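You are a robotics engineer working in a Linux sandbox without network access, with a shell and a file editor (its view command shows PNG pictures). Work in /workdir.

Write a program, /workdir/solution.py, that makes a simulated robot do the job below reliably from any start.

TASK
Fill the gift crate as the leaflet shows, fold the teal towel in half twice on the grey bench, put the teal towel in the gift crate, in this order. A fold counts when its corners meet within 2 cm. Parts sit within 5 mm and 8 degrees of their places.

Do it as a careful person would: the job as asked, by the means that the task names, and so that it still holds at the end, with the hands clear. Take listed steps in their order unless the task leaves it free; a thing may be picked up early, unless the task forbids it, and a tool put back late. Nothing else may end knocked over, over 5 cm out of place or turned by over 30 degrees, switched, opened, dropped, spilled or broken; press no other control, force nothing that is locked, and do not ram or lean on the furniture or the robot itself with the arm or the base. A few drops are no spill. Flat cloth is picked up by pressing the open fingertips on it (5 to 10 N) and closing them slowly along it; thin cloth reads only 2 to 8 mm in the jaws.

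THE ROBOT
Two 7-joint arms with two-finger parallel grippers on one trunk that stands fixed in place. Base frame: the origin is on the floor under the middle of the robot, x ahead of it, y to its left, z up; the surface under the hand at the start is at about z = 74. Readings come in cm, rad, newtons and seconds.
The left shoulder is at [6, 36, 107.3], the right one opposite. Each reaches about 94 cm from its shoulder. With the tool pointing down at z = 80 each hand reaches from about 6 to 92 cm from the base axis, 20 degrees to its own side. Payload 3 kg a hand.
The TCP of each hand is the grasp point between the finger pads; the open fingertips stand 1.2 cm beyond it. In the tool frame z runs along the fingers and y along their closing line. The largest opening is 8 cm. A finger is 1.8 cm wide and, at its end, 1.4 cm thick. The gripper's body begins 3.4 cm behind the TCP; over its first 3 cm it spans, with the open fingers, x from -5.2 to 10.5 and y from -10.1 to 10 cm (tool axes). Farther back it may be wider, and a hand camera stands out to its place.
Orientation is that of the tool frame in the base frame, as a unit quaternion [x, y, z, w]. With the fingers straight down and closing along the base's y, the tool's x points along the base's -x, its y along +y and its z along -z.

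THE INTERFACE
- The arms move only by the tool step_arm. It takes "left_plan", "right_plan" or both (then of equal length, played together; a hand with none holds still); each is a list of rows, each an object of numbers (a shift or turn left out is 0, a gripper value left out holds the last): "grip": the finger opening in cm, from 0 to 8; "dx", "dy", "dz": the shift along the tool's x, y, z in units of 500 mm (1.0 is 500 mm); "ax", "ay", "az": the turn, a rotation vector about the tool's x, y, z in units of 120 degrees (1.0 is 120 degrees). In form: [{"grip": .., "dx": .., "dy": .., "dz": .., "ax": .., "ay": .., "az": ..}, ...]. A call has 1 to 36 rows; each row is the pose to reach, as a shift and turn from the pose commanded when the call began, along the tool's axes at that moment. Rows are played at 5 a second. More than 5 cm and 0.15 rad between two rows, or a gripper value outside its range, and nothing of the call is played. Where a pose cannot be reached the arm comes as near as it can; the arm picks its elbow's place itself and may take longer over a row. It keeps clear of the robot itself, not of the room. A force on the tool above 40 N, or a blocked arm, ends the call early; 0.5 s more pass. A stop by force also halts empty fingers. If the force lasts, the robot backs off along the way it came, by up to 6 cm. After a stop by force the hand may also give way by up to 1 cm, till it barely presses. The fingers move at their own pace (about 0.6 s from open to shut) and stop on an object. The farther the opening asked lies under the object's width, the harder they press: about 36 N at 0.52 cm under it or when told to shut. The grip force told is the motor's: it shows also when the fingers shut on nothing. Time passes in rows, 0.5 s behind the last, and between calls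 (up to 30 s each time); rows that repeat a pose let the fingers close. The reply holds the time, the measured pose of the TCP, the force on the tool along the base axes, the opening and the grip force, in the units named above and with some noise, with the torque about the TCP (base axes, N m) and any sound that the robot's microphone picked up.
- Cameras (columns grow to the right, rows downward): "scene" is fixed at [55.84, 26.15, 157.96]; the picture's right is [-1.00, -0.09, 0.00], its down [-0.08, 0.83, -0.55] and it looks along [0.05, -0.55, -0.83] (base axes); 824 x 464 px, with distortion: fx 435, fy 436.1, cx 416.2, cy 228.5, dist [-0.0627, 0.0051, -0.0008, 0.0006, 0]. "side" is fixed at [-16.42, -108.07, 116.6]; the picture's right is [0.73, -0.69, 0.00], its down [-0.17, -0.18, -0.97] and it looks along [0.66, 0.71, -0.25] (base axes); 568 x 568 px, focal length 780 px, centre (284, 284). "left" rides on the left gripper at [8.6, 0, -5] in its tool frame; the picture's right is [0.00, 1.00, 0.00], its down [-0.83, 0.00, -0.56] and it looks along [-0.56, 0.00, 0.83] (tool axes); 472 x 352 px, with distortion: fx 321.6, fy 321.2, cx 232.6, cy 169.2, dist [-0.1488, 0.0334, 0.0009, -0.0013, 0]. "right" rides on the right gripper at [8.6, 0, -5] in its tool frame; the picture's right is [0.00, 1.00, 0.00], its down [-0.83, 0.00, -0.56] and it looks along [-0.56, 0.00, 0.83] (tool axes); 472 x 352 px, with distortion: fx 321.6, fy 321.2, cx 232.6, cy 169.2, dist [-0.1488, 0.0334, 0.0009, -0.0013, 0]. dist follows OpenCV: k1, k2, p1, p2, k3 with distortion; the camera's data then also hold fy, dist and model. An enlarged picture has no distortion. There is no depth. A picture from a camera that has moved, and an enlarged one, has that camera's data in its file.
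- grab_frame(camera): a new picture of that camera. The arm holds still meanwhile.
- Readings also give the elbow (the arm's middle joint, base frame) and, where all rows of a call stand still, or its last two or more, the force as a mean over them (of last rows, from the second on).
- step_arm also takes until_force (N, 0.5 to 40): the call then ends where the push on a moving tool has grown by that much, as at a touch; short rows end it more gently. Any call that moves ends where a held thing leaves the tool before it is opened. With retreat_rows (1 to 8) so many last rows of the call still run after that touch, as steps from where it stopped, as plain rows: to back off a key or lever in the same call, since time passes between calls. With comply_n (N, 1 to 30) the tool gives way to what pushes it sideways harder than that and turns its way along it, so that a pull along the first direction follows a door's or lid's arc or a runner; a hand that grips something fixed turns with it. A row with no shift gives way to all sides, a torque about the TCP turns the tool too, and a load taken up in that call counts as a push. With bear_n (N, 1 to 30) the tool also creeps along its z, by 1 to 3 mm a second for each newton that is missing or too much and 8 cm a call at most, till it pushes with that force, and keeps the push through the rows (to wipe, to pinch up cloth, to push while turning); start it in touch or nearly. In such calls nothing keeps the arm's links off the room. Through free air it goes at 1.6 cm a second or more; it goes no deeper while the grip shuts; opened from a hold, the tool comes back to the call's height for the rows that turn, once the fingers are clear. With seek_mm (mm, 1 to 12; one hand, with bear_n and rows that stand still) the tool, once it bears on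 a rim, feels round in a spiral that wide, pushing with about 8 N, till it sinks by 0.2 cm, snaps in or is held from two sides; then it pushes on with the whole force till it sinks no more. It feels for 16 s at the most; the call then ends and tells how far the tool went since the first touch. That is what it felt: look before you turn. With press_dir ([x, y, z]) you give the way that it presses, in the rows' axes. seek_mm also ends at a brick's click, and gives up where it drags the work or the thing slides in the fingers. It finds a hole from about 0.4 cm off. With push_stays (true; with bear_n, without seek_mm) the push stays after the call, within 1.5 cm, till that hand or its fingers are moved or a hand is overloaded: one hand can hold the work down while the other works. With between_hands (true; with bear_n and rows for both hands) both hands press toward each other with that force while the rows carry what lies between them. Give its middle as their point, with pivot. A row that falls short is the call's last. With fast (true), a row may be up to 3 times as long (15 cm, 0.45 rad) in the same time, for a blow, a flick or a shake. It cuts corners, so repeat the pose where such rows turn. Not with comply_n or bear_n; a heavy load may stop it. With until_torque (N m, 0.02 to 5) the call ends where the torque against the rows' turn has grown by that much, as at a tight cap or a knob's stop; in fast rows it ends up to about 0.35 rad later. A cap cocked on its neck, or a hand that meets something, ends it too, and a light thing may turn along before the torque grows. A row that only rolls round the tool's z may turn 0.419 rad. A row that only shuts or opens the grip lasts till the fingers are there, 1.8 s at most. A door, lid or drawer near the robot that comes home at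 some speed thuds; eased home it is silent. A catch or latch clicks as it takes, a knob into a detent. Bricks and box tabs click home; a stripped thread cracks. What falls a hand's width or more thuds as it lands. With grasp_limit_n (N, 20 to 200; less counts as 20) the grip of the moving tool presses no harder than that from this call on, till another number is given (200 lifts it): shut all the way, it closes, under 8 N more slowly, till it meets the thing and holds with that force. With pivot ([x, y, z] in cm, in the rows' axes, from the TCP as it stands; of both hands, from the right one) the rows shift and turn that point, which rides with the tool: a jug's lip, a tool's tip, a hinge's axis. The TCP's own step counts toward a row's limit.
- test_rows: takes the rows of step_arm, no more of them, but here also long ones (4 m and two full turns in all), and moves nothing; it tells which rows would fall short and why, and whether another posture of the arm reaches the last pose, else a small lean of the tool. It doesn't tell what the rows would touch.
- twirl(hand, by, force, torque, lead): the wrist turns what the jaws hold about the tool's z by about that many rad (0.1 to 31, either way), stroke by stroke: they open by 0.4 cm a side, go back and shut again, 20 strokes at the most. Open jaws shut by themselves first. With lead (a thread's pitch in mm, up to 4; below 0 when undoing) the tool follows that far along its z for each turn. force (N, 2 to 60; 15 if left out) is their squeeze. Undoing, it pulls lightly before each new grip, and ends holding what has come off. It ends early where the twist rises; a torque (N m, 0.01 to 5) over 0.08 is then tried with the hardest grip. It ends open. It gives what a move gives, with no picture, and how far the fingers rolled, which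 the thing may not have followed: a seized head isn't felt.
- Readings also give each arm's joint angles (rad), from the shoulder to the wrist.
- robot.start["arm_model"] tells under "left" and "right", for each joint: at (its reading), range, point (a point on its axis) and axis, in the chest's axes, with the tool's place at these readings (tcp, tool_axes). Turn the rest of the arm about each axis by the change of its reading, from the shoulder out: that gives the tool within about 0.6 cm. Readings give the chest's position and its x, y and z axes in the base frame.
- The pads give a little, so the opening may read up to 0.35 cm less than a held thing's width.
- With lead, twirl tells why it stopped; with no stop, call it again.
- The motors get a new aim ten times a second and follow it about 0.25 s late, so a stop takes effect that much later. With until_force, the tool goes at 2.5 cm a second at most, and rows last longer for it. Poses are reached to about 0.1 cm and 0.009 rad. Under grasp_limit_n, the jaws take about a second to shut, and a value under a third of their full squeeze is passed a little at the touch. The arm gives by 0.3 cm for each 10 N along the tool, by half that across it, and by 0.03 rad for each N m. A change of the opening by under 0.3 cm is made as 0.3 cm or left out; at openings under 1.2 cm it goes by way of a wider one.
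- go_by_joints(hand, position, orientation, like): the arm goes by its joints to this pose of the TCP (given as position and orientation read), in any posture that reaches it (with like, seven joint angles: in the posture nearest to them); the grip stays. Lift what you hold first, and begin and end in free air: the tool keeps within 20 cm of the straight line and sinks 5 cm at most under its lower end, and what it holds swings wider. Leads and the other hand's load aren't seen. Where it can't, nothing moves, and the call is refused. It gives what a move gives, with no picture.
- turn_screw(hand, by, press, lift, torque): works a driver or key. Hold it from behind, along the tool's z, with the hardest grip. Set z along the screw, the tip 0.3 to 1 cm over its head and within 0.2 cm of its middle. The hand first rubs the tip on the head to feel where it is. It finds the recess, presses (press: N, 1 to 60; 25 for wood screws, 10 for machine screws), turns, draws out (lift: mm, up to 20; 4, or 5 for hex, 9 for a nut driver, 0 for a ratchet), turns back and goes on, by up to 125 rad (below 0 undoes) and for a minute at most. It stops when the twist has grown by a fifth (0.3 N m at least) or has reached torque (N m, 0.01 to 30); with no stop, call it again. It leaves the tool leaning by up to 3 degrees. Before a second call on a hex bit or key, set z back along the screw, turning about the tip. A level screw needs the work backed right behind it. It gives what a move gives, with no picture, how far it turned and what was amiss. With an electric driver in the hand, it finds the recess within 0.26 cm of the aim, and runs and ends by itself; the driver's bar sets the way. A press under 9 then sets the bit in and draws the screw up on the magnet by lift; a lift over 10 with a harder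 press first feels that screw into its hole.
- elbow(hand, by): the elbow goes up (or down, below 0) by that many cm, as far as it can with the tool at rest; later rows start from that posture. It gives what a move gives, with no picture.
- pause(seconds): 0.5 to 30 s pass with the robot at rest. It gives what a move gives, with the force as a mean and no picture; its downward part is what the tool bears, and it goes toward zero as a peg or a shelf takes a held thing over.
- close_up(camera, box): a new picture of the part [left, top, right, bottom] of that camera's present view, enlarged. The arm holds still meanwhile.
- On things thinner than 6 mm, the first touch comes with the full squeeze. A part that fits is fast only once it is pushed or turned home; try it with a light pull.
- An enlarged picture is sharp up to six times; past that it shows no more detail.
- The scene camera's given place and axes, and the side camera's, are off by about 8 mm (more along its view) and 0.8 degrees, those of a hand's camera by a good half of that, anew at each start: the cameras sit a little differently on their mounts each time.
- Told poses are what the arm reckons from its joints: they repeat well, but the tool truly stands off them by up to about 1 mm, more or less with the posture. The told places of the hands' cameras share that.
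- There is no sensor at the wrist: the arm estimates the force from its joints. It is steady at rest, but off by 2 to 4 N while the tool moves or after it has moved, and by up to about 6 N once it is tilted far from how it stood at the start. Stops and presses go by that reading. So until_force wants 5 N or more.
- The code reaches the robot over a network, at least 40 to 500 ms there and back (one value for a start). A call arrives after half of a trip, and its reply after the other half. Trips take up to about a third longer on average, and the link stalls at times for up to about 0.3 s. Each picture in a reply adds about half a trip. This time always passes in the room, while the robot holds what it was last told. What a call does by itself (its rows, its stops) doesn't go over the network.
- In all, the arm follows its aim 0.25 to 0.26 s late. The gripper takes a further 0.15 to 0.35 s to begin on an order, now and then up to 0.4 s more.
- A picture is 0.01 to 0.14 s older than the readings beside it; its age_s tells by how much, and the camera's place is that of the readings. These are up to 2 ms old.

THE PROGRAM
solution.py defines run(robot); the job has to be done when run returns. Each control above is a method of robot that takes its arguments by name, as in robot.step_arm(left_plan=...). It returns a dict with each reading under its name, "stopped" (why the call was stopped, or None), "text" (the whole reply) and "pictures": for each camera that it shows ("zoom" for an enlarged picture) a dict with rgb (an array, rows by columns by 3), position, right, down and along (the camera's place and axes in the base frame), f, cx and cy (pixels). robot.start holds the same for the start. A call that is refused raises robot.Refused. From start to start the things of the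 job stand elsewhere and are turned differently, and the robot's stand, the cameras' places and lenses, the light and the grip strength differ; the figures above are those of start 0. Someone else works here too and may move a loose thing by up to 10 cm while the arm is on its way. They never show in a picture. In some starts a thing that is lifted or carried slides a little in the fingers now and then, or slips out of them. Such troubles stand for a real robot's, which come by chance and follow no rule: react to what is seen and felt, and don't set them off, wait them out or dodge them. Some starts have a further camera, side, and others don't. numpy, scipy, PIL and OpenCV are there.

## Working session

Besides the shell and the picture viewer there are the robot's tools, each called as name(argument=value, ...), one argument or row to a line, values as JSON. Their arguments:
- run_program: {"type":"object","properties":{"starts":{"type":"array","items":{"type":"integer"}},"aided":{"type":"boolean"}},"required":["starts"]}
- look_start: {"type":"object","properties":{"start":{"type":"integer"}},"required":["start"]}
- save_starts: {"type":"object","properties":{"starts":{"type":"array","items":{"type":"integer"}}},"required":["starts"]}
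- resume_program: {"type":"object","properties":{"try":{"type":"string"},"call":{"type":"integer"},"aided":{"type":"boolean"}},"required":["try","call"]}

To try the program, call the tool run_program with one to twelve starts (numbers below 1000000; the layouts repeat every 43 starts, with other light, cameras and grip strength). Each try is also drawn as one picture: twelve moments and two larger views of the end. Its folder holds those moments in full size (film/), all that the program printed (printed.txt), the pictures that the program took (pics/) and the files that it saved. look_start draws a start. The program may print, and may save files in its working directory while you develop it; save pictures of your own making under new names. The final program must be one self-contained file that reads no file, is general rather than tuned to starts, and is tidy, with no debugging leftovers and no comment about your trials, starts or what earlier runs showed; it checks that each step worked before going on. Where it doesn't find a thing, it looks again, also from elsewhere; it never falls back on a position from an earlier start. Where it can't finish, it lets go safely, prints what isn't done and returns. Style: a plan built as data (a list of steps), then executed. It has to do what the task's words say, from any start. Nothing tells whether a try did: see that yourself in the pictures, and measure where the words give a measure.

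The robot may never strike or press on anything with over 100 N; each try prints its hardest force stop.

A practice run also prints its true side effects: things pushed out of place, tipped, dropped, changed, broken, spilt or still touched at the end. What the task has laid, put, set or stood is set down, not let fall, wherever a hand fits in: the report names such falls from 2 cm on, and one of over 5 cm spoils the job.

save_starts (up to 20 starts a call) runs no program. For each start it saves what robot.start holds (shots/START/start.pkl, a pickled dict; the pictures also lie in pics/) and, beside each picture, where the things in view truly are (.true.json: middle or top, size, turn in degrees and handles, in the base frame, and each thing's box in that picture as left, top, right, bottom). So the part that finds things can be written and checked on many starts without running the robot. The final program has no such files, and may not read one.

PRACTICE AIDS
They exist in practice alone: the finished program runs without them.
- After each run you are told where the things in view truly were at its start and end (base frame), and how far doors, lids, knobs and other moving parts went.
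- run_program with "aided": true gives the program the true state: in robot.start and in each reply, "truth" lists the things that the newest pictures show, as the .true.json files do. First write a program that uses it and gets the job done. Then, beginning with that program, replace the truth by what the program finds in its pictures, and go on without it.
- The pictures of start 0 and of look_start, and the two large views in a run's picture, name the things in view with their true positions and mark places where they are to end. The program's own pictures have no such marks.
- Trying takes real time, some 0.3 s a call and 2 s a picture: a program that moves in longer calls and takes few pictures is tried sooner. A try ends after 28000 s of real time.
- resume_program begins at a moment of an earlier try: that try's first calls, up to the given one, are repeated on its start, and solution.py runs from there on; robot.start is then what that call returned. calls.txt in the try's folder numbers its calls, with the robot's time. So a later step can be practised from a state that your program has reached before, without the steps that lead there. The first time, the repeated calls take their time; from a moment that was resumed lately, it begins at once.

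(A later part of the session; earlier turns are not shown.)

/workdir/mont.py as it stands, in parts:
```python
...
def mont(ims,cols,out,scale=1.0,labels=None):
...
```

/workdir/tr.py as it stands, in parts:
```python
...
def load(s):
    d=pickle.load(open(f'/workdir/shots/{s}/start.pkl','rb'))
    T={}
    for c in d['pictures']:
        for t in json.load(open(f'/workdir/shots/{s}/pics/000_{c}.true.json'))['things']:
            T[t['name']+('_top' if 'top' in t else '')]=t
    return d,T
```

```bash
cd /workdir && cat src/c_arms.py src/d_pack.py dev/aid1.py build.sh; nproc; free -g
```

```text
# ---------------------------------------------------------------- the arms

ROW_SHIFT, ROW_TURN, MOST_ROWS = 4.0, 0.13, 36
WRIST_RANGE = 145.0
SAFE_Z = BENCH_Z + 17.0                     # an empty hand clears everything from here up


def azimuth(hand, position):
    return bearing(np.asarray(position)[:2] - SHOULDER[hand][:2])


def lean_and_yaw(hand, frame):
    """The tool's lean as a rotation vector, and its yaw on the side that the wrist can turn to."""
    axis = np.cross(-UP, frame[:3, 2])
    lean = unit(axis) * np.arctan2(length(axis), -frame[2, 2])
    middle = azimuth(hand, frame[:3, 3])
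    return lean, middle + wrap(yaw_of(spin(-lean) @ frame[:3, :3] @ FINGERS_DOWN) - middle)


def spare_reach(hand, frame):
    """How much farther the arm could stretch at this pose; below 0 it cannot get there."""
    fingers = frame[:3, 2]
    flange = frame[:3, 3] - 20.7 * fingers - SHOULDER[hand]
    along = flange @ fingers
    if abs(lean_and_yaw(hand, frame)[1] - azimuth(hand, frame[:3, 3])) > WRIST_RANGE:
        return -10.0
    return 71.9 - float(np.hypot(along, length(flange - along * fingers) - 8.8))


def viewpoint(hand, target, distance, turn=0.0, pitches=(-20, -10, 0, 10, 20, 30)):
    """A tool pose from which the hand's camera sees the target, as steeply as the reach allows."""
    for pitch in pitches:
        axes = tool_axes(azimuth(hand, target) + turn, pitch)
        frame = pose(target - axes @ (unit([-0.48, 0, 0.88]) * distance + LENS), axes)
        if spare_reach(hand, frame) > 2.5:
            break
    return at_height(frame, max(frame[2, 3], SAFE_Z + 3))


class Arms:
    """Moves the hands along lists of (pose, opening) and keeps the newest readings."""

    def __init__(self, robot):
        self.robot, self.readings = robot, dict(robot.start)

    def call(self, control, **arguments):
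        reply = getattr(self.robot, control)(**arguments)
        self.readings.update(reply)
        return reply

    def pose(self, hand):
        axes = Rotation.from_quat(self.readings[hand + "_orientation"]).as_matrix()
        return pose(self.readings[hand + "_position"], axes)

    def width(self, hand):
        return self.readings[hand + "_width"]

    def force(self, hand):
        return np.array(self.readings[hand + "_wrist_force"])

    @staticmethod
    def rows(start, path):
        rows = []
        for frame, opening in path:
            step = invert(start) @ frame
            numbers = np.r_[step[:3, 3] / 50, spin_vector(step[:3, :3]) / np.radians(120)]
            row = dict(zip(("dx", "dy", "dz", "ax", "ay", "az"), numbers.tolist()))
            if opening is not None:
                row["grip"] = float(np.clip(opening, 0, 8))
            rows.append(row)
        return rows

    def paths(self, goals, opening=None, shift=ROW_SHIFT, turn=ROW_TURN):
        """Cuts the hands' equally long lists of goals into short rows that run in step."""
        paths = {hand: [] for hand in goals}
        for leg in range(len(next(iter(goals.values())))):
            ends, count = {}, 1
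            for hand, frames in goals.items():
                pair = frames[leg - 1] if leg else self.pose(hand), frames[leg]
                a, b = ends[hand] = [np.hstack([f[:3, 3], *lean_and_yaw(hand, f)]) for f in pair]
                swing = np.hypot(length(b[3:6] - a[3:6]), np.radians(b[6] - a[6]))
                count = max(count, int(np.ceil(max(length(b[:3] - a[:3]) / shift, swing / turn))))
            for hand, (a, b) in ends.items():
                for x in np.linspace(a, b, count + 1)[1:]:
                    paths[hand].append((pose(x[:3], spin(x[3:6]) @ tool_axes(x[6])), opening))
        return paths

    def play(self, paths, starts=None, **options):
        """Returns None if all rows were played, else why not."""
        starts = starts or {hand: self.pose(hand) for hand in paths}
        for first in range(0, len(next(iter(paths.values()))), MOST_ROWS):
            part = {hand: path[first:first + MOST_ROWS] for hand, path in paths.items()}
            plans = {hand + "_plan": self.rows(starts[hand], path) for hand, path in part.items()}
            reply = self.call("step_arm", **plans, **options)
            if reply["stopped"] or "out of reach" in reply["text"]:
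                return reply["stopped"] or "out of reach"
            starts = {hand: path[-1][0] for hand, path in part.items()}
        return None

    def move(self, hand, *frames, opening=None, shift=ROW_SHIFT, **options):
        return self.play(self.paths({hand: frames}, opening, shift), **options)

    def can_reach(self, goals):
        paths = self.paths(goals, shift=40.0, turn=1.2)
        reply = self.robot.test_rows(**{hand + "_plan": self.rows(self.pose(hand), path)
                                        for hand, path in paths.items()})
        return not any("fall short" in key for key in reply)

    def route(self, hand, goal, z=SAFE_Z, start=None):
        """Up, across and down."""
        start = self.pose(hand) if start is None else start
        rise = [at_height(start, z)] if start[2, 3] < z - 0.5 else []
        over = [at_height(goal, z)] if goal[2, 3] < z - 0.5 else []
        return rise + over + [goal]

    def travel(self, hand, goal, opening=None, z=SAFE_Z):
        """Takes the hand to a pose in free air; returns whether it got there."""
        if self.pose(hand)[2, 3] < z - 3:
            self.move(hand, at_height(self.pose(hand), z))
        if self.move(hand, *self.route(hand, goal, z), opening=opening) == "out of reach":
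            try:
                self.call("go_by_joints", hand=hand, position=goal[:3, 3].tolist(),
                          orientation=Rotation.from_matrix(goal[:3, :3]).as_quat().tolist())
            except self.robot.Refused:
                return False
        return length(self.pose(hand)[:3, 3] - goal[:3, 3]) < 1.0

    def grip(self, hand, opening):
        self.play({hand: [(self.pose(hand), opening)]})

    def park(self, hand):
        goal = pose(SHOULDER[hand] + (29, 0, 2), tool_axes(0))
        if length(self.pose(hand)[:3, 3] - goal[:3, 3]) > 3:
            self.travel(hand, goal, 8)


def other(hand):
    return HANDS[1 - HANDS.index(hand)]


# ---------------------------------------------------------------- filling the crate

Grasp = namedtuple("Grasp", "hand hold opening width pick_yaw seat_yaw drop cost")
LOOK_HEIGHT = 8.0                           # above the grasp, where the part is in mid picture
WANTED_CLEARANCE = 0.6
DROPS = (0.0, 0.4, 0.8, 1.15)               # where the fingers do not fit, the pocket guides the last bit


def holds_for(part):
    """Ways to hold an upright part: (tool pose in its frame, width, cost)."""
    top = part.solids[-1]
    sides = [(0, top.half[1], 0.0)]
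    if not part.round:
        thin = top.half[0] < 0.5
        sides = [(0, top.half[1], 0.0 if thin else 0.25), (180, top.half[1], 0.0 if thin else 0.25)]
        sides += [(yaw, top.half[0], 1.0 if thin else 0.0) for yaw in (-90, 90)]
    depths = [d for d in (2.4, 1.9, 1.5, 1.2) if d < 2 * top.half[2]]
    for (yaw, half, cost), depth, pitch in product(sides, depths, range(-40, 41, 8)):
        lowest = TIP * np.cos(np.radians(pitch)) + 0.5 * abs(np.sin(np.radians(pitch)))
        hold = pose(UP * (part.height - depth + lowest), tool_axes(yaw, pitch))
        yield hold, 2 * half, cost + abs(pitch) / 60 + 0.25 * (2.4 - depth)


def clearance(points, bodies):
    """Least distance from the bodies and the bench, for each set of points."""
    nearest = points[..., 2].min(-1) - BENCH_Z
    for body in bodies:
        nearest = np.minimum(nearest, body.distance(points).min(-1))
    return nearest


def best_yaw(hand, hold, skin, spot, yaws, bodies, rise):
    """The cheapest way to have the held part at spot: (cost, its yaw), or None."""
    options = []
    for yaw, cost in yaws:
        tool = standing(spot, spot[2], yaw) @ hold
        spare = min(spare_reach(hand, tool), spare_reach(hand, shifted(tool, UP * rise)))
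        if spare > 0.6:
            twist = abs(lean_and_yaw(hand, tool)[1] - azimuth(hand, spot))
            options.append((cost + max(0, 2.0 - spare) / 3 + (twist / 150) ** 2, yaw, tool))
    if not options:
        return None
    near = [b for b in bodies if b.distance(spot + UP * 5) < 16]
    gaps = clearance(np.array([apply(tool, skin) for _, _, tool in options]), near)
    ranked = [(cost + 4 * max(0, WANTED_CLEARANCE - gap), yaw)
              for (cost, yaw, _), gap in zip(options, gaps) if gap > 0.1]
    return min(ranked, default=None)


def rank_grasps(world, part, seat):
    """Grasps that clear the neighbours both where the part stands and where it goes, best first."""
    bodies, grasps = world.obstacles(part), []
    if part.round:
        pick_yaws = seat_yaws = [(yaw, 0.0) for yaw in range(-180, 180, 15)]
    else:
        pick_yaws, seat_yaws = [(yaw_of(part.pose), 0.0)], [(yaw_of(seat), 0.0), (yaw_of(seat) + 180, 2.5)]
    for hold, width, cost in sorted(holds_for(part), key=lambda option: option[2]):
        if sum(grasp.cost < cost for grasp in grasps) >= 3:
            break
        opening = min(8.0, width + 1.2)
        for hand in HANDS:
            pick = best_yaw(hand, hold, hand_skin(opening), part.pose[:3, 3], pick_yaws, bodies, 11.0)
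            for drop in DROPS if pick else ():
                put = best_yaw(hand, hold, hand_skin(width + 0.7), seat[:3, 3] + UP * drop, seat_yaws, bodies, 9.0)
                if put:
                    total = cost + pick[0] + put[0] + 1.5 * drop + 1.5 * (hand != world.packer)
                    grasps.append(Grasp(hand, hold, opening, width, pick[1], put[1], drop, total))
                    if put[0] < 0.7:
                        break
    return sorted(grasps, key=lambda grasp: grasp.cost)


import pickle,time
NAMES={'gift card':'gift card','hand cream jar':'hand cream jar','lotion bottle':'small lotion bottle','body wash bottle':'small body wash bottle','shampoo bottle':'small shampoo bottle','nail brush carton':'nail brush carton','scent roller':'scent roller','lip balm':'lip balm','soap carton':'guest soap carton','gift crate':'gift crate','holder':'toiletries holder'}
class W:
    def __init__(s,robot):
        s.arms=Arms(robot); s.log=[]; s.T={}; s.parts={n:Body(n,p.solids) for n,p in PARTS.items()}; s.crate=make_crate(); s.holder=make_holder(); s.take(robot.start)
    def take(s,r):
        for t in r.get('truth') or []:
            if 'top' not in t: s.T[t['name']]=t
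        for b in [*s.parts.values(),s.crate,s.holder]:
            t=s.T.get(NAMES[b.name])
            if t: b.pose=standing(t['centre'],t['foot_top_z'][0],t['yaw']+90)
    def look(s,c,tag,box=None):
        r=s.arms.call('grab_frame',camera=c) if box is None else s.arms.call('close_up',camera=c,box=box); s.take(r)
        s.log.append(dict(cam=c,tag=tag,pic=list(r['pictures'].values())[0],truth=r.get('truth'),T=dict(s.T),tool=s.arms.pose(c) if c in HANDS else None,w=s.arms.width(c) if c in HANDS else None,t=s.arms.readings['time']))
    def obstacles(s,part):
        h=s.holder.pose; back=max(16,apply(invert(h),apply(s.crate.pose,[[17.3,0,0],[-17.3,0,0]]))[:,0].max())+2.5
        wall=Body('leaflet',[box((0,5),(-40,50),(0,33),'bench')],h@pose([back,0,0],about('y',36)))
        return [b for b in [*s.parts.values(),s.crate,s.holder,wall] if b is not part]
def run(robot):
    w=W(robot); A=w.arms
    try: go(w,A,robot)
    finally: pickle.dump(w.log,open('log.pkl','wb'))
def go(w,A,robot):
    A.travel('left',pose([44,22,114],tool_axes(0,-8)),8); A.travel('right',pose([44,-22,114],tool_axes(0,-8)),8); w.look('left','first'); w.look('right','first')
    w.look('scene','scene'); c=w.crate.pose[:3,3]+UP*3
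    hc=apply(w.crate.pose,[0,-22*np.sign(np.cos(np.radians(yaw_of(w.crate.pose)-bearing(c)))),4])
    h=w.packer=min(HANDS,key=lambda h:length((c+hc)/2-SHOULDER[h]))
    A.park(other(h))
    for t in (-65,0,65): A.travel(h,viewpoint(h,c,38,t),8); w.look(h,'cal')
    for t in (35,-35): A.travel(h,viewpoint(h,hc,42,t),8); w.look(h,'survey')
    for n,part in w.parts.items():
        for attempt in range(3):
            seat=w.crate.pose@pose(PARTS[n].seat); t0=time.process_time(); G=rank_grasps(w,part,seat)
            if not G: print(n,'no grasp'); break
            g=G[0]; h=g.hand; p0=part.pose[:3,3].copy()
            pick=standing(p0,p0[2],g.pick_yaw)@g.hold
            if not A.travel(h,shifted(pick,UP*LOOK_HEIGHT),g.opening): print('travel failed')
            w.look(h,'hover '+n)
            if length(part.pose[:3,3]-p0)>0.5: print(n,'moved',part.pose[:3,3]-p0,A.readings['time']); continue
            pick=standing(part.pose[:3,3],part.pose[2,3],g.pick_yaw)@g.hold
            r=A.move(h,shifted(pick,UP*3.5)); r=r or A.move(h,pick,shift=1,until_force=10); r and print(n,'down',r[:60])
            A.grip(h,0); wd=A.width(h); w.look(h,'held '+n)
            if abs(wd-g.width)>0.5: print(n,'missed',wd); A.grip(h,g.opening); A.move(h,shifted(pick,UP*8)); w.look(h,'missed'); continue
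            z=BENCH_Z+(12.5 if n=='gift card' else 10.8)+g.hold[2,3]
            put=standing(seat[:3,3],seat[2,3],g.seat_yaw)@g.hold; rim=2.2 if n=='gift card' else 2.0
            r=A.move(h,shifted(pick,UP*4),shift=1.5) or A.move(h,*A.route(h,shifted(put,UP*(rim+2.5)),z),shift=3)
            w.look(h,'over '+n); v=View(w.log[-1]['pic'],np.zeros(6)); u=v.project(apply(A.pose(h)@invert(g.hold),np.array(list(product((-1,1),(-1,1),(0,1))))*[part.half[0]+.5,part.half[1]+.5,part.height]))
            if not r: w.look(h,'overz '+n,[int(x) for x in np.r_[np.maximum(u.min(0)-8,0),np.minimum(u.max(0)+8,[471,320])]])
            if r: print(n,'carry',r[:200],A.width(h),A.readings['time'],w.T[NAMES[n]]); A.call('pause',seconds=2); A.move(h,at_height(A.pose(h),100),opening=8); w.look(h,'lost'); w.look('scene','lost'); print(w.T[NAMES[n]]); break
            off=apply(invert(A.pose(h)),w.T[NAMES[n]]['centre'])-apply(invert(g.hold),UP*part.height/2); tl=w.T[NAMES[n]]['tilt']
            seat=w.crate.pose@pose(PARTS[n].seat); put=standing(seat[:3,3],seat[2,3],g.seat_yaw)@g.hold
            A.move(h,shifted(put,UP*(rim+.6))); r=A.move(h,shifted(put,UP*(g.drop or -.8)),shift=.5,until_force=8); dz=A.pose(h)[2,3]-put[2,3]-g.drop
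            if dz>0.5:
                rr=A.call('step_arm',**{h+'_plan':[{}]*3},bear_n=10,seek_mm=4,press_dir=(-UP@A.pose(h)[:3,:3]).tolist()); print('  seek',rr['stopped'],round(A.pose(h)[2,3]-put[2,3],2))
            A.grip(h,g.width+.7); A.move(h,shifted(A.pose(h),UP*3),shifted(put,UP*9),shift=2); w.look(h,'after '+n)
            e=part.pose[:3,3]-apply(w.crate.pose,PARTS[n].seat)
            if length(e)>.3 or length(off)>.3 or tl>1 or abs(dz)>.3: print(n[:6],'y%d/%d p%d d%.1f c%.1f w%.2f'%(lean_and_yaw(h,pick)[1],lean_and_yaw(h,put)[1],np.degrees(length(lean_and_yaw(h,pick)[0])),part.height-g.hold[2,3]+1.2,g.cost,wd),'off',off.round(1),tl,'dr%.1f dz%.2f'%(g.drop,dz),(part.pose[:3,3]-apply(w.crate.pose,PARTS[n].seat)).round(1),'t%d'%A.readings['time'])
            break
    A.park(h); h=other(h); c=w.crate.pose[:3,3]+UP*3
    for t in (-50,50): A.travel(h,viewpoint(h,c,40,t),8); w.look(h,'cal2')
    t=w.T['teal towel']; A.travel(h,viewpoint(h,np.array(t['centre']),42),8); w.look(h,'towel'); A.park(h); w.look('scene','end')
#!/bin/bash
cd /workdir; cat src/*.py "$@" > solution.py; python -m pyflakes solution.py 2>/dev/null | head; python -c "import solution"
2
               total        used        free      shared  buff/cache   available
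Mem:               3           0           3           0           0           3
Swap:              0           0           0
```

```bash
cd /workdir && cat dev/x0.py dev/x1.py dev/e11.py dev/e13.py dev/e16.py; cat tr.py mont.py mp.py; python -c "
import pickle
L=pickle.load(open('runs/026_start11/log.pkl','rb'))
for i,e in enumerate(L): print(i,e['cam'],e['tag'],e['pic']['rgb'].shape,end=' | ')
print(L[3]['pic'].keys()); print(L[3]['truth'])
"; df -h /workdir | tail -1; du -sh runs
```

```text
import numpy as np, pickle, cv2, time
from scipy.spatial.transform import Rotation as Rot, Slerp
DOWN=np.diag([-1.,1,-1])
def rz(a): return Rot.from_euler('z',a,degrees=True).as_matrix()
def ry(a): return Rot.from_euler('y',a,degrees=True).as_matrix()
def rx(a): return Rot.from_euler('x',a,degrees=True).as_matrix()
def ori(yaw=0,pitch=0,roll=0):
    # pitch>0: fingers point away from the camera side (forward)
    return rz(yaw)@ry(-pitch)@rx(roll)@DOWN
class B:
    def __init__(s,robot):
        s.r=robot; s.st=dict(robot.start); s.log=[]; s.t0=time.time()
    def upd(s,r):
        s.st.update({k:v for k,v in r.items()}); return r
    def pose(s,h): return np.array(s.st[h+'_position']),Rot.from_quat(s.st[h+'_orientation']).as_matrix()
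    def path(s,h,wps,step,astep=0.13):
        p,R=s.pose(h); out=[]
        for w in wps:
            q=np.array(w[0],float); Q=R if w[1] is None else w[1]
            rv=Rot.from_matrix(R.T@Q).as_rotvec()
            n=int(max(1,np.ceil(np.linalg.norm(q-p)/step),np.ceil(np.linalg.norm(rv)/astep)))
            for i in range(1,n+1): out.append((p+(q-p)*i/n,R@Rot.from_rotvec(rv*i/n).as_matrix(),w[2] if len(w)>2 else None))
            p,R=q,Q
        return out
    def rows(s,h,ps,base=None):
        p,R=base or s.pose(h); rows=[]
        for q,Q,g in ps:
            d=R.T@(q-p)/50; a=Rot.from_matrix(R.T@Q).as_rotvec()/np.radians(120)
            row=dict(dx=d[0],dy=d[1],dz=d[2],ax=a[0],ay=a[1],az=a[2])
            if g is not None: row['grip']=g
            rows.append({k:float(v) for k,v in row.items()})
        return rows
    def play(s,P,**kw):
        n=max(len(v) for v in P.values())
        base={h:s.pose(h) for h in P}
        for i in range(0,n,36):
            a={}
            for h,v in P.items():
                v=v+[v[-1]]*(n-len(v)); ch=v[i:i+36]
                a[h+'_plan']=s.rows(h,ch,base[h]); base[h]=ch[-1][:2]
            r=s.upd(s.r.step_arm(**a,**kw))
            extra=[l for l in r['text'].split('\n') if not l.startswith(('time','left_','right_','chest','left joints','right joints','stopped'))]
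            if extra: print('  !!',extra)
            if r['stopped']:
                if 'as much' not in r['stopped']: print('STOP',r['stopped'][:150])
                break
        return r
    def go(s,h,*wps,step=4,**kw): return s.play({h:s.path(h,wps,step)},**kw)
    def grip(s,h,g,n=1,**kw):
        w=s.st[h+'_width']
        return s.upd(s.r.step_arm(**{h+'_plan':[{'grip':float(np.clip(w+(g-w)*(i+1)/n,0,8))} for i in range(n)]},**kw))
    def pic(s,c,box=None,tag=''):
        r=s.r.grab_frame(camera=c) if box is None else s.r.close_up(camera=c,box=[int(b) for b in box])
        p=list(r['pictures'].values())[0]; s.st['truth']=r.get('truth')
        s.log.append(dict(cam=c,tag=tag,pic=p,truth=r.get('truth'),st={k:v for k,v in s.st.items() if k not in('pictures','text','truth','arm_model')}))
        return p
    def T(s,n):
        for t in s.st.get('truth') or []:
            if t['name']==n and 'top' not in t: return t
    def say(s,h,tag=''):
        print(tag,h,'t',s.st['time'],'real %.0f'%(time.time()-s.t0),s.st[h+'_position'],'F',s.st[h+'_wrist_force'],'w',s.st[h+'_width'],s.st[h+'_finger_force'])
    def tw(s,tag=''):
        t=s.T('teal towel'); print(tag,t and (t['own_corners'],t['lies_open'],t['top_z'])); return t
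    def save(s): pickle.dump(s.log,open('log.pkl','wb'))
def proj(p,X):
    d=np.atleast_2d(X)-p['position']; z=d@p['along']; x=d@p['right']/z; y=d@p['down']/z
    if 'dist' in p:
        r2=x*x+y*y; k=1+p['dist'][0]*r2+p['dist'][1]*r2*r2; x=x*k; y=y*k
    return np.c_[p['cx']+p['f']*x,p['cy']+p['f']*y]
def yaw_of(d): return np.degrees(np.arctan2(d[1],d[0]))
def wrap(a,m=360): return (a+m/2)%m-m/2
def pinch(b,h,g,yaw,op=3.0,F=6,n=6,z0=78):
    o=ori(yaw)
    b.go(h,([g[0],g[1],84],o,op),([g[0],g[1],z0],o))
    b.go(h,([g[0],g[1],74.3],o),until_force=5,step=0.5)
    z=b.st[h+'_position'][2]
    r=b.upd(b.r.step_arm(**{h+'_plan':[{'grip':op}]*2+[{'grip':op-op*i/n} for i in range(1,n+1)]+[{'grip':0}]*2},bear_n=F))
    b.say(h,'pinch z%.2f'%z)
def top(b,x,y,h='left',z=108,tag='top'):
    p,_=b.pose(h)
    b.go(h,([p[0],p[1],max(p[2],88)],None),([x+2,y,z],ori(0,-20),8)); b.pic(h,tag=tag); return b.T('teal towel') if tag=='t' else b.tw(tag)
def both(b,L,R,step=3,**kw):
    # L,R: equal-length waypoint lists; synchronised
    P={'left':[],'right':[]}; cur={h:b.pose(h) for h in P}
    for wl,wr in zip(L,R):
        n=1
        for h,w in (('left',wl),('right',wr)):
            p,Q=cur[h]; T=Q if w[1] is None else w[1]
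            n=max(n,int(np.ceil(np.linalg.norm(np.array(w[0])-p)/step)),int(np.ceil(Rot.from_matrix(Q.T@T).magnitude()/0.13)))
        for h,w in (('left',wl),('right',wr)):
            p,Q=cur[h]; T=Q if w[1] is None else w[1]; q=np.array(w[0],float); rv=Rot.from_matrix(Q.T@T).as_rotvec()
            for i in range(1,n+1): P[h].append((p+(q-p)*i/n,Q@Rot.from_rotvec(rv*i/n).as_matrix(),w[2] if len(w)>2 else None))
            cur[h]=(q,T)
    return b.play(P,**kw)
def unit(v): return np.array(v)/np.linalg.norm(v)

RES=0.15
def ortho(p,c,half=30,z=74.3):
    a=np.arange(-half,half,RES); X,Y=np.meshgrid(c[0]+a,c[1]+a,indexing='ij')
    u=proj(p,np.c_[X.ravel(),Y.ravel(),np.full(X.size,z)]).astype(np.float32).reshape(*X.shape,2)
    return cv2.remap(p['rgb'],u[...,0],u[...,1],cv2.INTER_LINEAR),np.array(c[:2])-half
def outline(b,c):
    im,o=ortho(b.log[-1]['pic'],c); f=cv2.GaussianBlur(im,(0,0),1).astype(float)+3
    m=((np.log(f[...,1]/f[...,0])>0.4)&(np.log(f[...,2]/f[...,0])>0.4)).astype(np.uint8)
    cs=max(cv2.findContours(m,cv2.RETR_EXTERNAL,cv2.CHAIN_APPROX_NONE)[0],key=cv2.contourArea)
    P=cv2.approxPolyDP(cs,0.7/RES,True)[:,0,::-1]*RES+o
    print('area',round(cv2.contourArea(cs)*RES**2),np.round(P,1).tolist())
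    return P
def hang_lay(b,h,g,yaw,start,end,L,yend=None,op=4,z0=78):
    pinch(b,h,g,yaw,op=op,z0=z0)
    start=np.array(start,float); end=np.array(end,float); d=unit(end-start)
    o=ori(wrap(yaw_of(d),180) if yend is None else yend)
    b.go(h,([*g,82],None),([*(g+start)/2,100],None),([*start,76+L+4],o),step=3); b.upd(b.r.pause(seconds=1)); b.say(h); b.pic('scene'); b.tw('hang')
    b.go(h,([*(start+d*2),75+L],None),([*(start*.4+end*.6),86],None),([*(end-d*4),78.5],None),([*end,76.5],None),step=2)
    b.grip(h,3)

def stretch(b,mid,ax,w,z,OL=None,OR=None):
    mid=np.array(mid,float); ax=np.array(ax,float)
    def at(w): both(b,[([*(mid+ax*w/2),z],OL)]*3,[([*(mid-ax*w/2),z],OR)]*3); return (np.array(b.st['right_wrist_force'][:2])-b.st['left_wrist_force'][:2])@ax/2
    f0=at(w); L=[]
    while w<30:
        w+=1.2; f=at(w)-f0; L.append((round(w,1),round(float(f),1)))
        if f>3.5: break
    print('stretch',round(f0,1),L); w-=f/2.0-0.3; at(w); return w
def lay(b,mid,ax,w,d,L,travel):
    mid=np.array(mid,float); ax=np.array(ax,float); d=np.array(d,float)
    pr=[(0,75+L+3),(1,75+L-1),(travel*.6,75+L*.38),(travel*.87,79),(travel,76.3)]
    both(b,[([*(mid+ax*w/2+d*s),z],None) for s,z in pr],[([*(mid-ax*w/2+d*s),z],None) for s,z in pr],step=2)
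    b.tw('laid')
    b.upd(b.r.step_arm(left_plan=[{'grip':3}]*3,right_plan=[{'grip':3}]*3))
    pl,_=b.pose('left');pr,_=b.pose('right')
    both(b,[(pl+[0,0,14],None)],[(pr+[0,0,14],None)]); b.go('right',([45,-25,100],ori(0)))
def pinch2(b,gl,gr,OL,OR,op=5,F=9,n=8):
    both(b,[([*gl,86],OL,op),([*gl,77],OL),([*gl,75.9],OL)],[([*gr,86],OR,op),([*gr,77],OR),([*gr,75.9],OR)])
    rows=[{'grip':op}]*3+[{'grip':op-op*i/n} for i in range(1,n+1)]+[{'grip':0}]*2
    r=b.upd(b.r.step_arm(left_plan=rows,right_plan=rows,bear_n=F)); b.say('left');b.say('right')
def frame(b):
    t=b.T('teal towel'); top(b,t['centre'][0]+3,t['centre'][1],z=96,tag='t'); t=b.T('teal towel'); C=np.array(t['own_corners'])
    im,o=ortho(b.log[-1]['pic'],t['centre'],z=76); f=cv2.GaussianBlur(im,(0,0),1).astype(float)+3
    m=((np.log(f[...,1]/f[...,0])>0.4)&(np.log(f[...,2]/f[...,0])>0.4)).astype(np.uint8)
    cs=max(cv2.findContours(m,cv2.RETR_EXTERNAL,cv2.CHAIN_APPROX_NONE)[0],key=cv2.contourArea)
    Q=cv2.boxPoints(cv2.minAreaRect(cs))[:,::-1]*RES+o
    i=np.argmin(np.linalg.norm(Q-C[3,:2],axis=1)); a,c=Q[(i+1)%4]-Q[i],Q[i-1]-Q[i]
    if a[0]*c[1]-a[1]*c[0]<0: a,c=c,a
    D=C[:,None,:2]-C[None,:,:2]
    print('  rel',np.round((C[:3,:2]-C[3,:2])@np.c_[unit(a),unit(c)],1).tolist(),'z',C[:,2],'max %.1f'%np.linalg.norm(D,axis=2).max(),'size',np.round([np.linalg.norm(a),np.linalg.norm(c)],1))
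    return Q[i],a,c   # corner, toward spine, toward first fold

def scoop_poses(pin,out,zt,op,r0,r1,n=10,gend=0,yawref=0):
    yaw=yaw_of(out)-90; sg=1
    if abs(wrap(yaw-yawref))>95: yaw-=180; sg=-1
    yaw=wrap(yaw); P=[]
    for j in range(n+1):
        g=op+(gend-op)*j/n; R=ori(yaw,0,-sg*(r0+(r1-r0)*min(1,j/n*op/(op-1.5))))
        P.append((np.array([*pin,zt])-R@[0,-sg*max(g,1.0)/2,1.2],R,g))
    return P,yaw,sg
def scoop(b,h,pin,out,zt,op,r0,r1,F=9,n=12):
    P,yaw,sg=scoop_poses(pin,out,zt,op,r0,r1,n)
    p,o,_=P[0]
    b.go(h,(p+[0,0,9],o,op),(p+[0,0,2],o),(p+[0,0,.5],o))
    b.upd(b.r.step_arm(**{h+'_plan':[{'grip':op}]*4},bear_n=F)); b.say(h,'pressed'); b.pic(h)
    base=P[0][:2]
    b.upd(b.r.step_arm(**{h+'_plan':b.rows(h,P+[P[-1]]*2,base)},bear_n=F)); b.say(h,'shut'); b.pic(h)
    return P,yaw,sg
def run(robot):
    b=B(robot); x0=39; yc=13; b.pic('left'); t=b.tw(); C=np.array(t['own_corners'])[:,:2]
    ax=unit(C[2]-C[3]); n=unit(C[2]+C[3]-C[0]-C[1])
    gl=C[1]+(n*2-ax*2.2); gr=C[0]+(n*2+ax*2.2)
    o=ori(yaw_of(-ax))
    b.go('left',([*gl,90],o)); b.go('right',([*gr,90],o))
    pinch2(b,gl,gr,o,o); b.pic('left'); t=b.tw('pinched'); C=np.array(t['own_corners'])[:,:2]
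    el=C[2]-n*4.5-ax*2.2; er=C[3]-n*4.5+ax*2.2
    pr=[(0,78),(.15,82),(.5,86.5),(.8,83)]
    both(b,[([*(gl+(el-gl)*s),z],None) for s,z in pr],[([*(gr+(er-gr)*s),z],None) for s,z in pr],step=2); b.pic('left'); b.pic('right'); t=b.tw('mid'); C=np.array(t['own_corners'])[:,:2]
    el=C[2]-n*4.5-ax*2.2; er=C[3]-n*4.5+ax*2.2
    both(b,[([*(el-n),79],None),([*el,76.8],None)],[([*(er-n),79],None),([*er,76.8],None)],step=1.5); b.pic('left'); b.tw('down'); b.say('left'); b.say('right')
    rows=[{'grip':g} for g in (1,2,3,4,5,5)]
    b.upd(robot.step_arm(left_plan=rows,right_plan=rows)); b.pic('left'); b.tw('open')
    both(b,[([*el,80],None),([*el,90],None)],[([*er,80],None),([*er,90],None)],step=2); b.go('right',([45,-25,100],ori(0)))
    t=top(b,x0+22,yc,z=106); outline(b,[x0+18,yc]); b.pic('scene')
    C=np.array(t['own_corners'])[:,:2]; P=outline(b,[x0+18,yc])
    # second fold: left short edge onto the right one
    ax=unit(C[2]-C[3]); n=np.array([ax[1],-ax[0]]); depth=((C[2]-P)@n).max(); print('depth',depth)
    g=(C[1]+C[2])/2-n*depth/2-ax*2; o=ori(yaw_of(n))
    b.go('left',([*g,86],o,5),([*g,77],o),([*g,76.4],o))
    b.upd(robot.step_arm(left_plan=[{'grip':5}]*3+[{'grip':5-5*j/8} for j in range(1,9)]+[{'grip':0}]*2,bear_n=9)); b.say('left'); b.pic('left'); t=b.tw('pinched2'); C=np.array(t['own_corners'])[:,:2]
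    e=(C[0]+C[3])/2-n*depth/2+ax*4.5
    b.go('left',*[([*(g+(e-g)*s),z],None) for s,z in pr],step=2); b.pic('left'); t=b.tw('mid2'); b.pic('scene'); b.say('left')
    b.go('left',([*(e+ax),80],None),([*e,77.6],None),step=1.5); b.pic('left'); b.tw('down')
    b.upd(robot.step_arm(left_plan=rows)); b.go('left',([*e,88],None),step=2)
    t=top(b,x0+22,yc-7,z=96); b.pic('scene')
    b.save()
def run(robot):
    b=B(robot); x0=39; yc=13
    roll,op,ins=9,4.5,1.7
    t=top(b,x0+22,yc,z=106,tag='t'); C=np.array(t['own_corners'])[:,:2]
    ax=unit(C[2]-C[3]); n=np.array([ax[1],-ax[0]]); depth=13.4
    g=(C[1]+C[2])/2-n*(depth/2-1.0)-ax*ins; o=ori(yaw_of(n),0,-roll)
    b.go('left',([*g,86],o,op),([*g,77.5],o),([*g,76.5],o))
    b.upd(robot.step_arm(left_plan=[{'grip':op}]*3+[{'grip':op-op*j/8} for j in range(1,9)]+[{'grip':0}]*2,bear_n=9)); b.say('left',(roll,op,ins)); b.pic('left')
    t=b.tw('pinched2'); C=np.array(t['own_corners'])[:,:2]
    e=(C[0]+C[3])/2-n*(depth/2-1.0)+ax*4.0
    pr=[(0,78),(.15,82.5),(.5,87.5),(.8,84)]
    b.go('left',*[([*(g+(e-g)*s),z],ori(yaw_of(n),0,20*s)) for s,z in pr],step=2); b.pic('left'); t=b.tw('mid2'); b.pic('scene',[380,60,600,200]); b.say('left')
    C=np.array(t['own_corners'])[:,:2];e=(C[0]+C[3])/2-n*(depth/2-1.0)+ax*4.0
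    b.go('left',([*(e+ax),80.5],None),([*e,77.8],None),step=1.5); b.pic('left'); b.tw('down'); b.say('left')
    rows=[{'grip':g} for g in (1,2,3,4,5,5)]
    b.upd(robot.step_arm(left_plan=rows)); b.pic('left'); b.go('left',([*e,88],None),step=2)
    t=top(b,x0+22,yc-7,z=96); b.pic('scene',[380,60,600,200]); P=outline(b,[61,10]); C=np.array(t['own_corners'])[:,:2]
    s=((P-C[3])@ax).max(); print('len',s)
    op=6; g=C[3]+ax*(s-2.5)-n*depth/2; o=ori(yaw_of(n),0,-10)
    b.go('left',([*g,86],o,op),([*g,78.5],o),([*g,77.5],o))
    b.upd(robot.step_arm(left_plan=[{'grip':op}]*3+[{'grip':op-op*j/8} for j in range(1,9)]+[{'grip':0}]*2,bear_n=9)); b.say('left','spine'); b.pic('left'); b.tw()
    o=ori(yaw_of(n))
    b.go('left',([*(g-ax*2),82],o),([*(g-ax*8),96],o),step=2); b.pic('left'); b.pic('side');b.tw('hang'); b.say('left')
    c=np.array([53.6,-19.5]); o=ori(0)
    b.go('left',([*(c+[0,-5]),96],o),step=3); b.tw('hang')
    b.go('left',([*(c+[0,-5]),88],o),([*(c+[0,-2]),83],o),([*(c+[0,2]),79.5],o),([*(c+[0,3.5]),78],o),step=1.5); b.pic('left'); b.tw('in'); b.say('left')
    b.upd(robot.step_arm(left_plan=rows)); b.go('left',([*(c+[0,3.5]),90],None),step=2)
    t=top(b,*c,z=96); b.pic('scene',[340,160,560,300])
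def carry(b,pin,out,op,r0,r1):
    P,yaw,sg=scoop(b,'left',pin,out,75.5,op,r0,r1); b.tw('pinched'); b.pic('scene',[400,60,600,180])
    g=b.pose('left')[0][:2]; z=b.pose('left')[0][2]; o=P[-1][1]
    b.go('left',([*(g-out*1),81],o),([*(g-out*6),88],o),([*(g-out*11),94],o),step=2); b.upd(b.r.pause(seconds=1)); b.pic('scene',[400,20,620,160]); b.tw('hang')
    b.go('left',([*(g-out*11),88],None),([*(g-out*7),84],o),([*(g-out*2),80],o),([*(g),z+0.3],o),step=1.5); b.tw('down'); b.pic('scene',[400,60,600,180])
    b.upd(b.r.step_arm(left_plan=b.rows('left',P[::-1],P[-1][:2])))
def run(robot):
    b=B(robot); b.go('right',([40,-45,105],ori(0))); b.pic('left')
    for v in VAR:
        p,a,c=frame(b); ea,ec=unit(a),unit(c); print(v)
        if v[0]=='spine': carry(b,p+a+c/2-ea*v[1],ea,*v[2:])
        if v[0]=='side': carry(b,p+c+a/2-ec*v[1],ec,*v[2:])
        if v[0]=='open': carry(b,p+a/2+ec*v[1],-ec,*v[2:])
        if v[0]=='end': carry(b,p+c/2+ea*v[1],-ea,*v[2:])
    frame(b)
VAR=[('end',4.5,6.0,10,18),('end',4.0,5.5,10,18)]
import json,pickle,numpy as np
def load(s):
    d=pickle.load(open(f'/workdir/shots/{s}/start.pkl','rb'))
    T={}
    for c in d['pictures']:
        for t in json.load(open(f'/workdir/shots/{s}/pics/000_{c}.true.json'))['things']:
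            T[t['name']+('_top' if 'top' in t else '')]=t
    return d,T
import sys,cv2,numpy as np
def mont(ims,cols,out,scale=1.0,labels=None):
    ims=[cv2.resize(i,None,fx=scale,fy=scale,interpolation=cv2.INTER_AREA if scale<1 else cv2.INTER_CUBIC) for i in ims]
    h=max(i.shape[0] for i in ims);w=max(i.shape[1] for i in ims)
    rows=(len(ims)+cols-1)//cols
    M=np.zeros((rows*h,cols*w,3),np.uint8)
    for k,i in enumerate(ims):
        if i.ndim==2:i=cv2.cvtColor(i,cv2.COLOR_GRAY2BGR)
        i=i.copy()
        if labels: cv2.putText(i,str(labels[k]),(4,16),0,0.5,(0,255,255),1)
        M[k//cols*h:k//cols*h+i.shape[0],k%cols*w:k%cols*w+i.shape[1]]=i
    cv2.imwrite(out,M)
if __name__=='__main__':
    out,cols,scale=sys.argv[1],int(sys.argv[2]),float(sys.argv[3])
    fs=sys.argv[4:]
    mont([cv2.imread(f) for f in fs],cols,out,scale,[f[-30:] for f in fs])
import sys,glob,cv2,os
from mont import mont
# mp.py [run prefix or -] cols height indices...
run=sorted(glob.glob('/workdir/runs/*'))[-1] if sys.argv[1]=='-' else glob.glob('/workdir/runs/'+sys.argv[1]+'*')[0]
cols,H=int(sys.argv[2]),int(sys.argv[3])
fs=sorted(glob.glob(run+'/pics/*.png'),key=lambda f:(int(os.path.basename(f).split('_')[0]),f))
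fs=[f for f in fs if not os.path.basename(f).startswith('000_')]
sel=[]
for a in sys.argv[4:] or [':']:
    sel+= eval('fs[%s]'%a) if ':' in a else [fs[int(a)]]
ims=[]
for f in sel:
    i=cv2.imread(f); s=min(H/i.shape[0],H*1.35/i.shape[1]); ims.append(cv2.resize(i,None,fx=s,fy=s,interpolation=cv2.INTER_AREA))
mont(ims,cols,'/workdir/v/a.png',1,[os.path.basename(f)[:-4] for f in sel]); print(run,len(fs))
0 left first (352, 472, 3) | 1 right first (352, 472, 3) | 2 scene scene (464, 824, 3) | 3 right cal (352, 472, 3) | 4 right cal (352, 472, 3) | 5 right cal (352, 472, 3) | 6 right survey (352, 472, 3) | 7 right survey (352, 472, 3) | 8 right hover gift card (352, 472, 3) | 9 right held gift card (352, 472, 3) | 10 right over gift card (352, 472, 3) | 11 right overz gift card (351, 472, 3) | 12 right after gift card (352, 472, 3) | 13 right hover hand cream jar (352, 472, 3) | 14 right held hand cream jar (352, 472, 3) | 15 right over hand cream jar (352, 472, 3) | 16 right overz hand cream jar (351, 472, 3) | 17 right after hand cream jar (352, 472, 3) | 18 right hover lotion bottle (352, 472, 3) | 19 right held lotion bottle (352, 472, 3) | 20 right over lotion bottle (352, 472, 3) | 21 right overz lotion bottle (351, 472, 3) | 22 right after lotion bottle (352, 472, 3) | 23 right hover body wash bottle (352, 472, 3) | 24 right held body wash bottle (352, 472, 3) | 25 right over body wash bottle (352, 472, 3) | 26 right overz body wash bottle (351, 472, 3) | 27 right after body wash bottle (352, 472, 3) | 28 right hover shampoo bottle (352, 472, 3) | 29 right held shampoo bottle (352, 472, 3) | 30 right over shampoo bottle (352, 472, 3) | 31 right lost (352, 472, 3) | 32 scene lost (464, 824, 3) | 33 right hover nail brush carton (352, 472, 3) | 34 right held nail brush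 carton (352, 472, 3) | 35 right over nail brush carton (352, 472, 3) | 36 right overz nail brush carton (351, 472, 3) | 37 right after nail brush carton (352, 472, 3) | 38 right hover scent roller (352, 472, 3) | 39 right held scent roller (352, 472, 3) | 40 right over scent roller (352, 472, 3) | 41 right overz scent roller (351, 472, 3) | 42 right after scent roller (352, 472, 3) | 43 right hover lip balm (352, 472, 3) | 44 right held lip balm (352, 472, 3) | 45 right over lip balm (352, 472, 3) | 46 right overz lip balm (351, 472, 3) | 47 right after lip balm (352, 472, 3) | 48 right hover soap carton (352, 472, 3) | 49 right held soap carton (352, 472, 3) | 50 right over soap carton (352, 472, 3) | 51 right overz soap carton (351, 472, 3) | 52 right after soap carton (352, 472, 3) | 53 left cal2 (352, 472, 3) | 54 left cal2 (352, 472, 3) | 55 left towel (352, 472, 3) | 56 scene end (464, 824, 3) | dict_keys(['position', 'right', 'down', 'along', 'f', 'cx', 'cy', 'fy', 'dist', 'model', 'age_s', 'rgb'])
[{'name': 'gift crate', 'centre': [60.1, -19.5, 76.5], 'size': [22.2, 34.6, 5.0], 'yaw': -90.0, 'tilt': 0, 'foot_top_z': [74.0, 79.0]}, {'name': 'small shampoo bottle', 'centre': [62.9, -42.7, 78.8], 'size': [3.2, 3.2, 8.8], 'yaw': -90.0, 'tilt': 0, 'foot_top_z': [74.4, 83.2]}, {'name': 'small body wash bottle', 'centre': [68.6, -39.5, 78.8], 'size': [3.2, 3.2, 8.8], 'yaw': -90.0, 'tilt': 0, 'foot_top_z': [74.4, 83.2]}, {'name': 'small lotion bottle', 'centre': [62.9, -36.3, 78.8], 'size': [3.2, 3.2, 8.8], 'yaw': -90.0, 'tilt': 0, 'foot_top_z': [74.4, 83.2]}, {'name': 'hand cream jar', 'centre': [40.1, -37.6, 76.2], 'size': [4.4, 4.4, 4.4], 'yaw': -62.0, 'tilt': 0, 'foot_top_z': [74.0, 78.4]}, {'name': 'guest soap carton', 'centre': [57.2, -39.5, 77.5], 'size': [5.8, 2.2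, 6.2], 'yaw': -90.0, 'tilt': 0, 'foot_top_z': [74.4, 80.6]}, {'name': 'lip balm', 'centre': [52.0, -41.2, 77.7], 'size': [1.9, 1.9, 6.6], 'yaw': 98.0, 'tilt': 0, 'foot_top_z': [74.4, 81.0]}, {'name': 'scent roller', 'centre': [52.0, -35.3, 78.4], 'size': [1.9, 1.9, 8.0], 'yaw': -90.0, 'tilt': 0, 'foot_top_z': [74.4, 82.4]}, {'name': 'nail brush carton', 'centre': [46.3, -47.9, 76.6], 'size': [5.6, 2.0, 5.2], 'yaw': -13.0, 'tilt': 0, 'foot_top_z': [74.0, 79.2]}, {'name': 'gift card', 'centre': [73.9, -39.5, 78.9], 'size': [6.0, 0.3, 9.0], 'yaw': -90.0, 'tilt': 0, 'foot_top_z': [74.4, 83.4]}, {'name': 'teal towel', 'centre': [59.9, 5.2, 76.1], 'corners': [[52.3, 4.7, 74.3], [57.7, -3.3, 76.6], [72.3, -1.6, 74.4], [56.7, 16.3, 74.8]], 'top_z': 79.8, 'own_corners': [[54.9, -0.2, 75.9], [56.9, 8.3, 74.2], [52.3, 4.7, 74.3], [72.3, -1.6, 74.4]], 'lies_open': 0.24}, {'name': 'grey bench', 'top': [78.5, -33.5, 74.0], 'size': [181.0, 79.0], 'yaw': -90.0}, {'name': 'gift crate', 'top': [53.6, -19.5, 74.6], 'size': [21.0, 20.4], 'yaw': -90.0}, {'name': 'toiletries holder', 'centre': [59.1, -39.5, 75.7], 'size': [11.6, 31.7, 3.4], 'yaw': -90.0, 'tilt': 0, 'foot_top_z': [74.0, 77.4]}, {'name': 'gift set leaflet', 'centre': [95.5, -31.5, 87.3], 'size': [42.0, 19.3, 26.5], 'yaw': -84.0, 'tilt': 0, 'foot_top_z': [74.0, 100.5]}]
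/dev/vda        252G  2.4G   79G   3% /
715M	runs
```

```bash
cd /workdir && cat > ds.py <<'E'
import pickle,glob,numpy as np,cv2,sys
from mont import mont
RUNS={3:'025_start3',17:'025_start17',**{s:'026_start%d'%s for s in (0,11,18,23,29,33,36,42)}}
def log(s): return pickle.load(open('/workdir/runs/%s/log.pkl'%RUNS.get(s,s),'rb'))
def bgr(e): return np.ascontiguousarray(e['pic']['rgb'][...,::-1])
E
python -c "
from ds import *
L=log(11); idx=[0,1,3,4,5,6,7,18,19,20,22,52]
mont([bgr(L[i]) for i in idx],4,'v/a.png',1,[L[i]['tag'] for i in idx])
"
```

```text
(no output)
```

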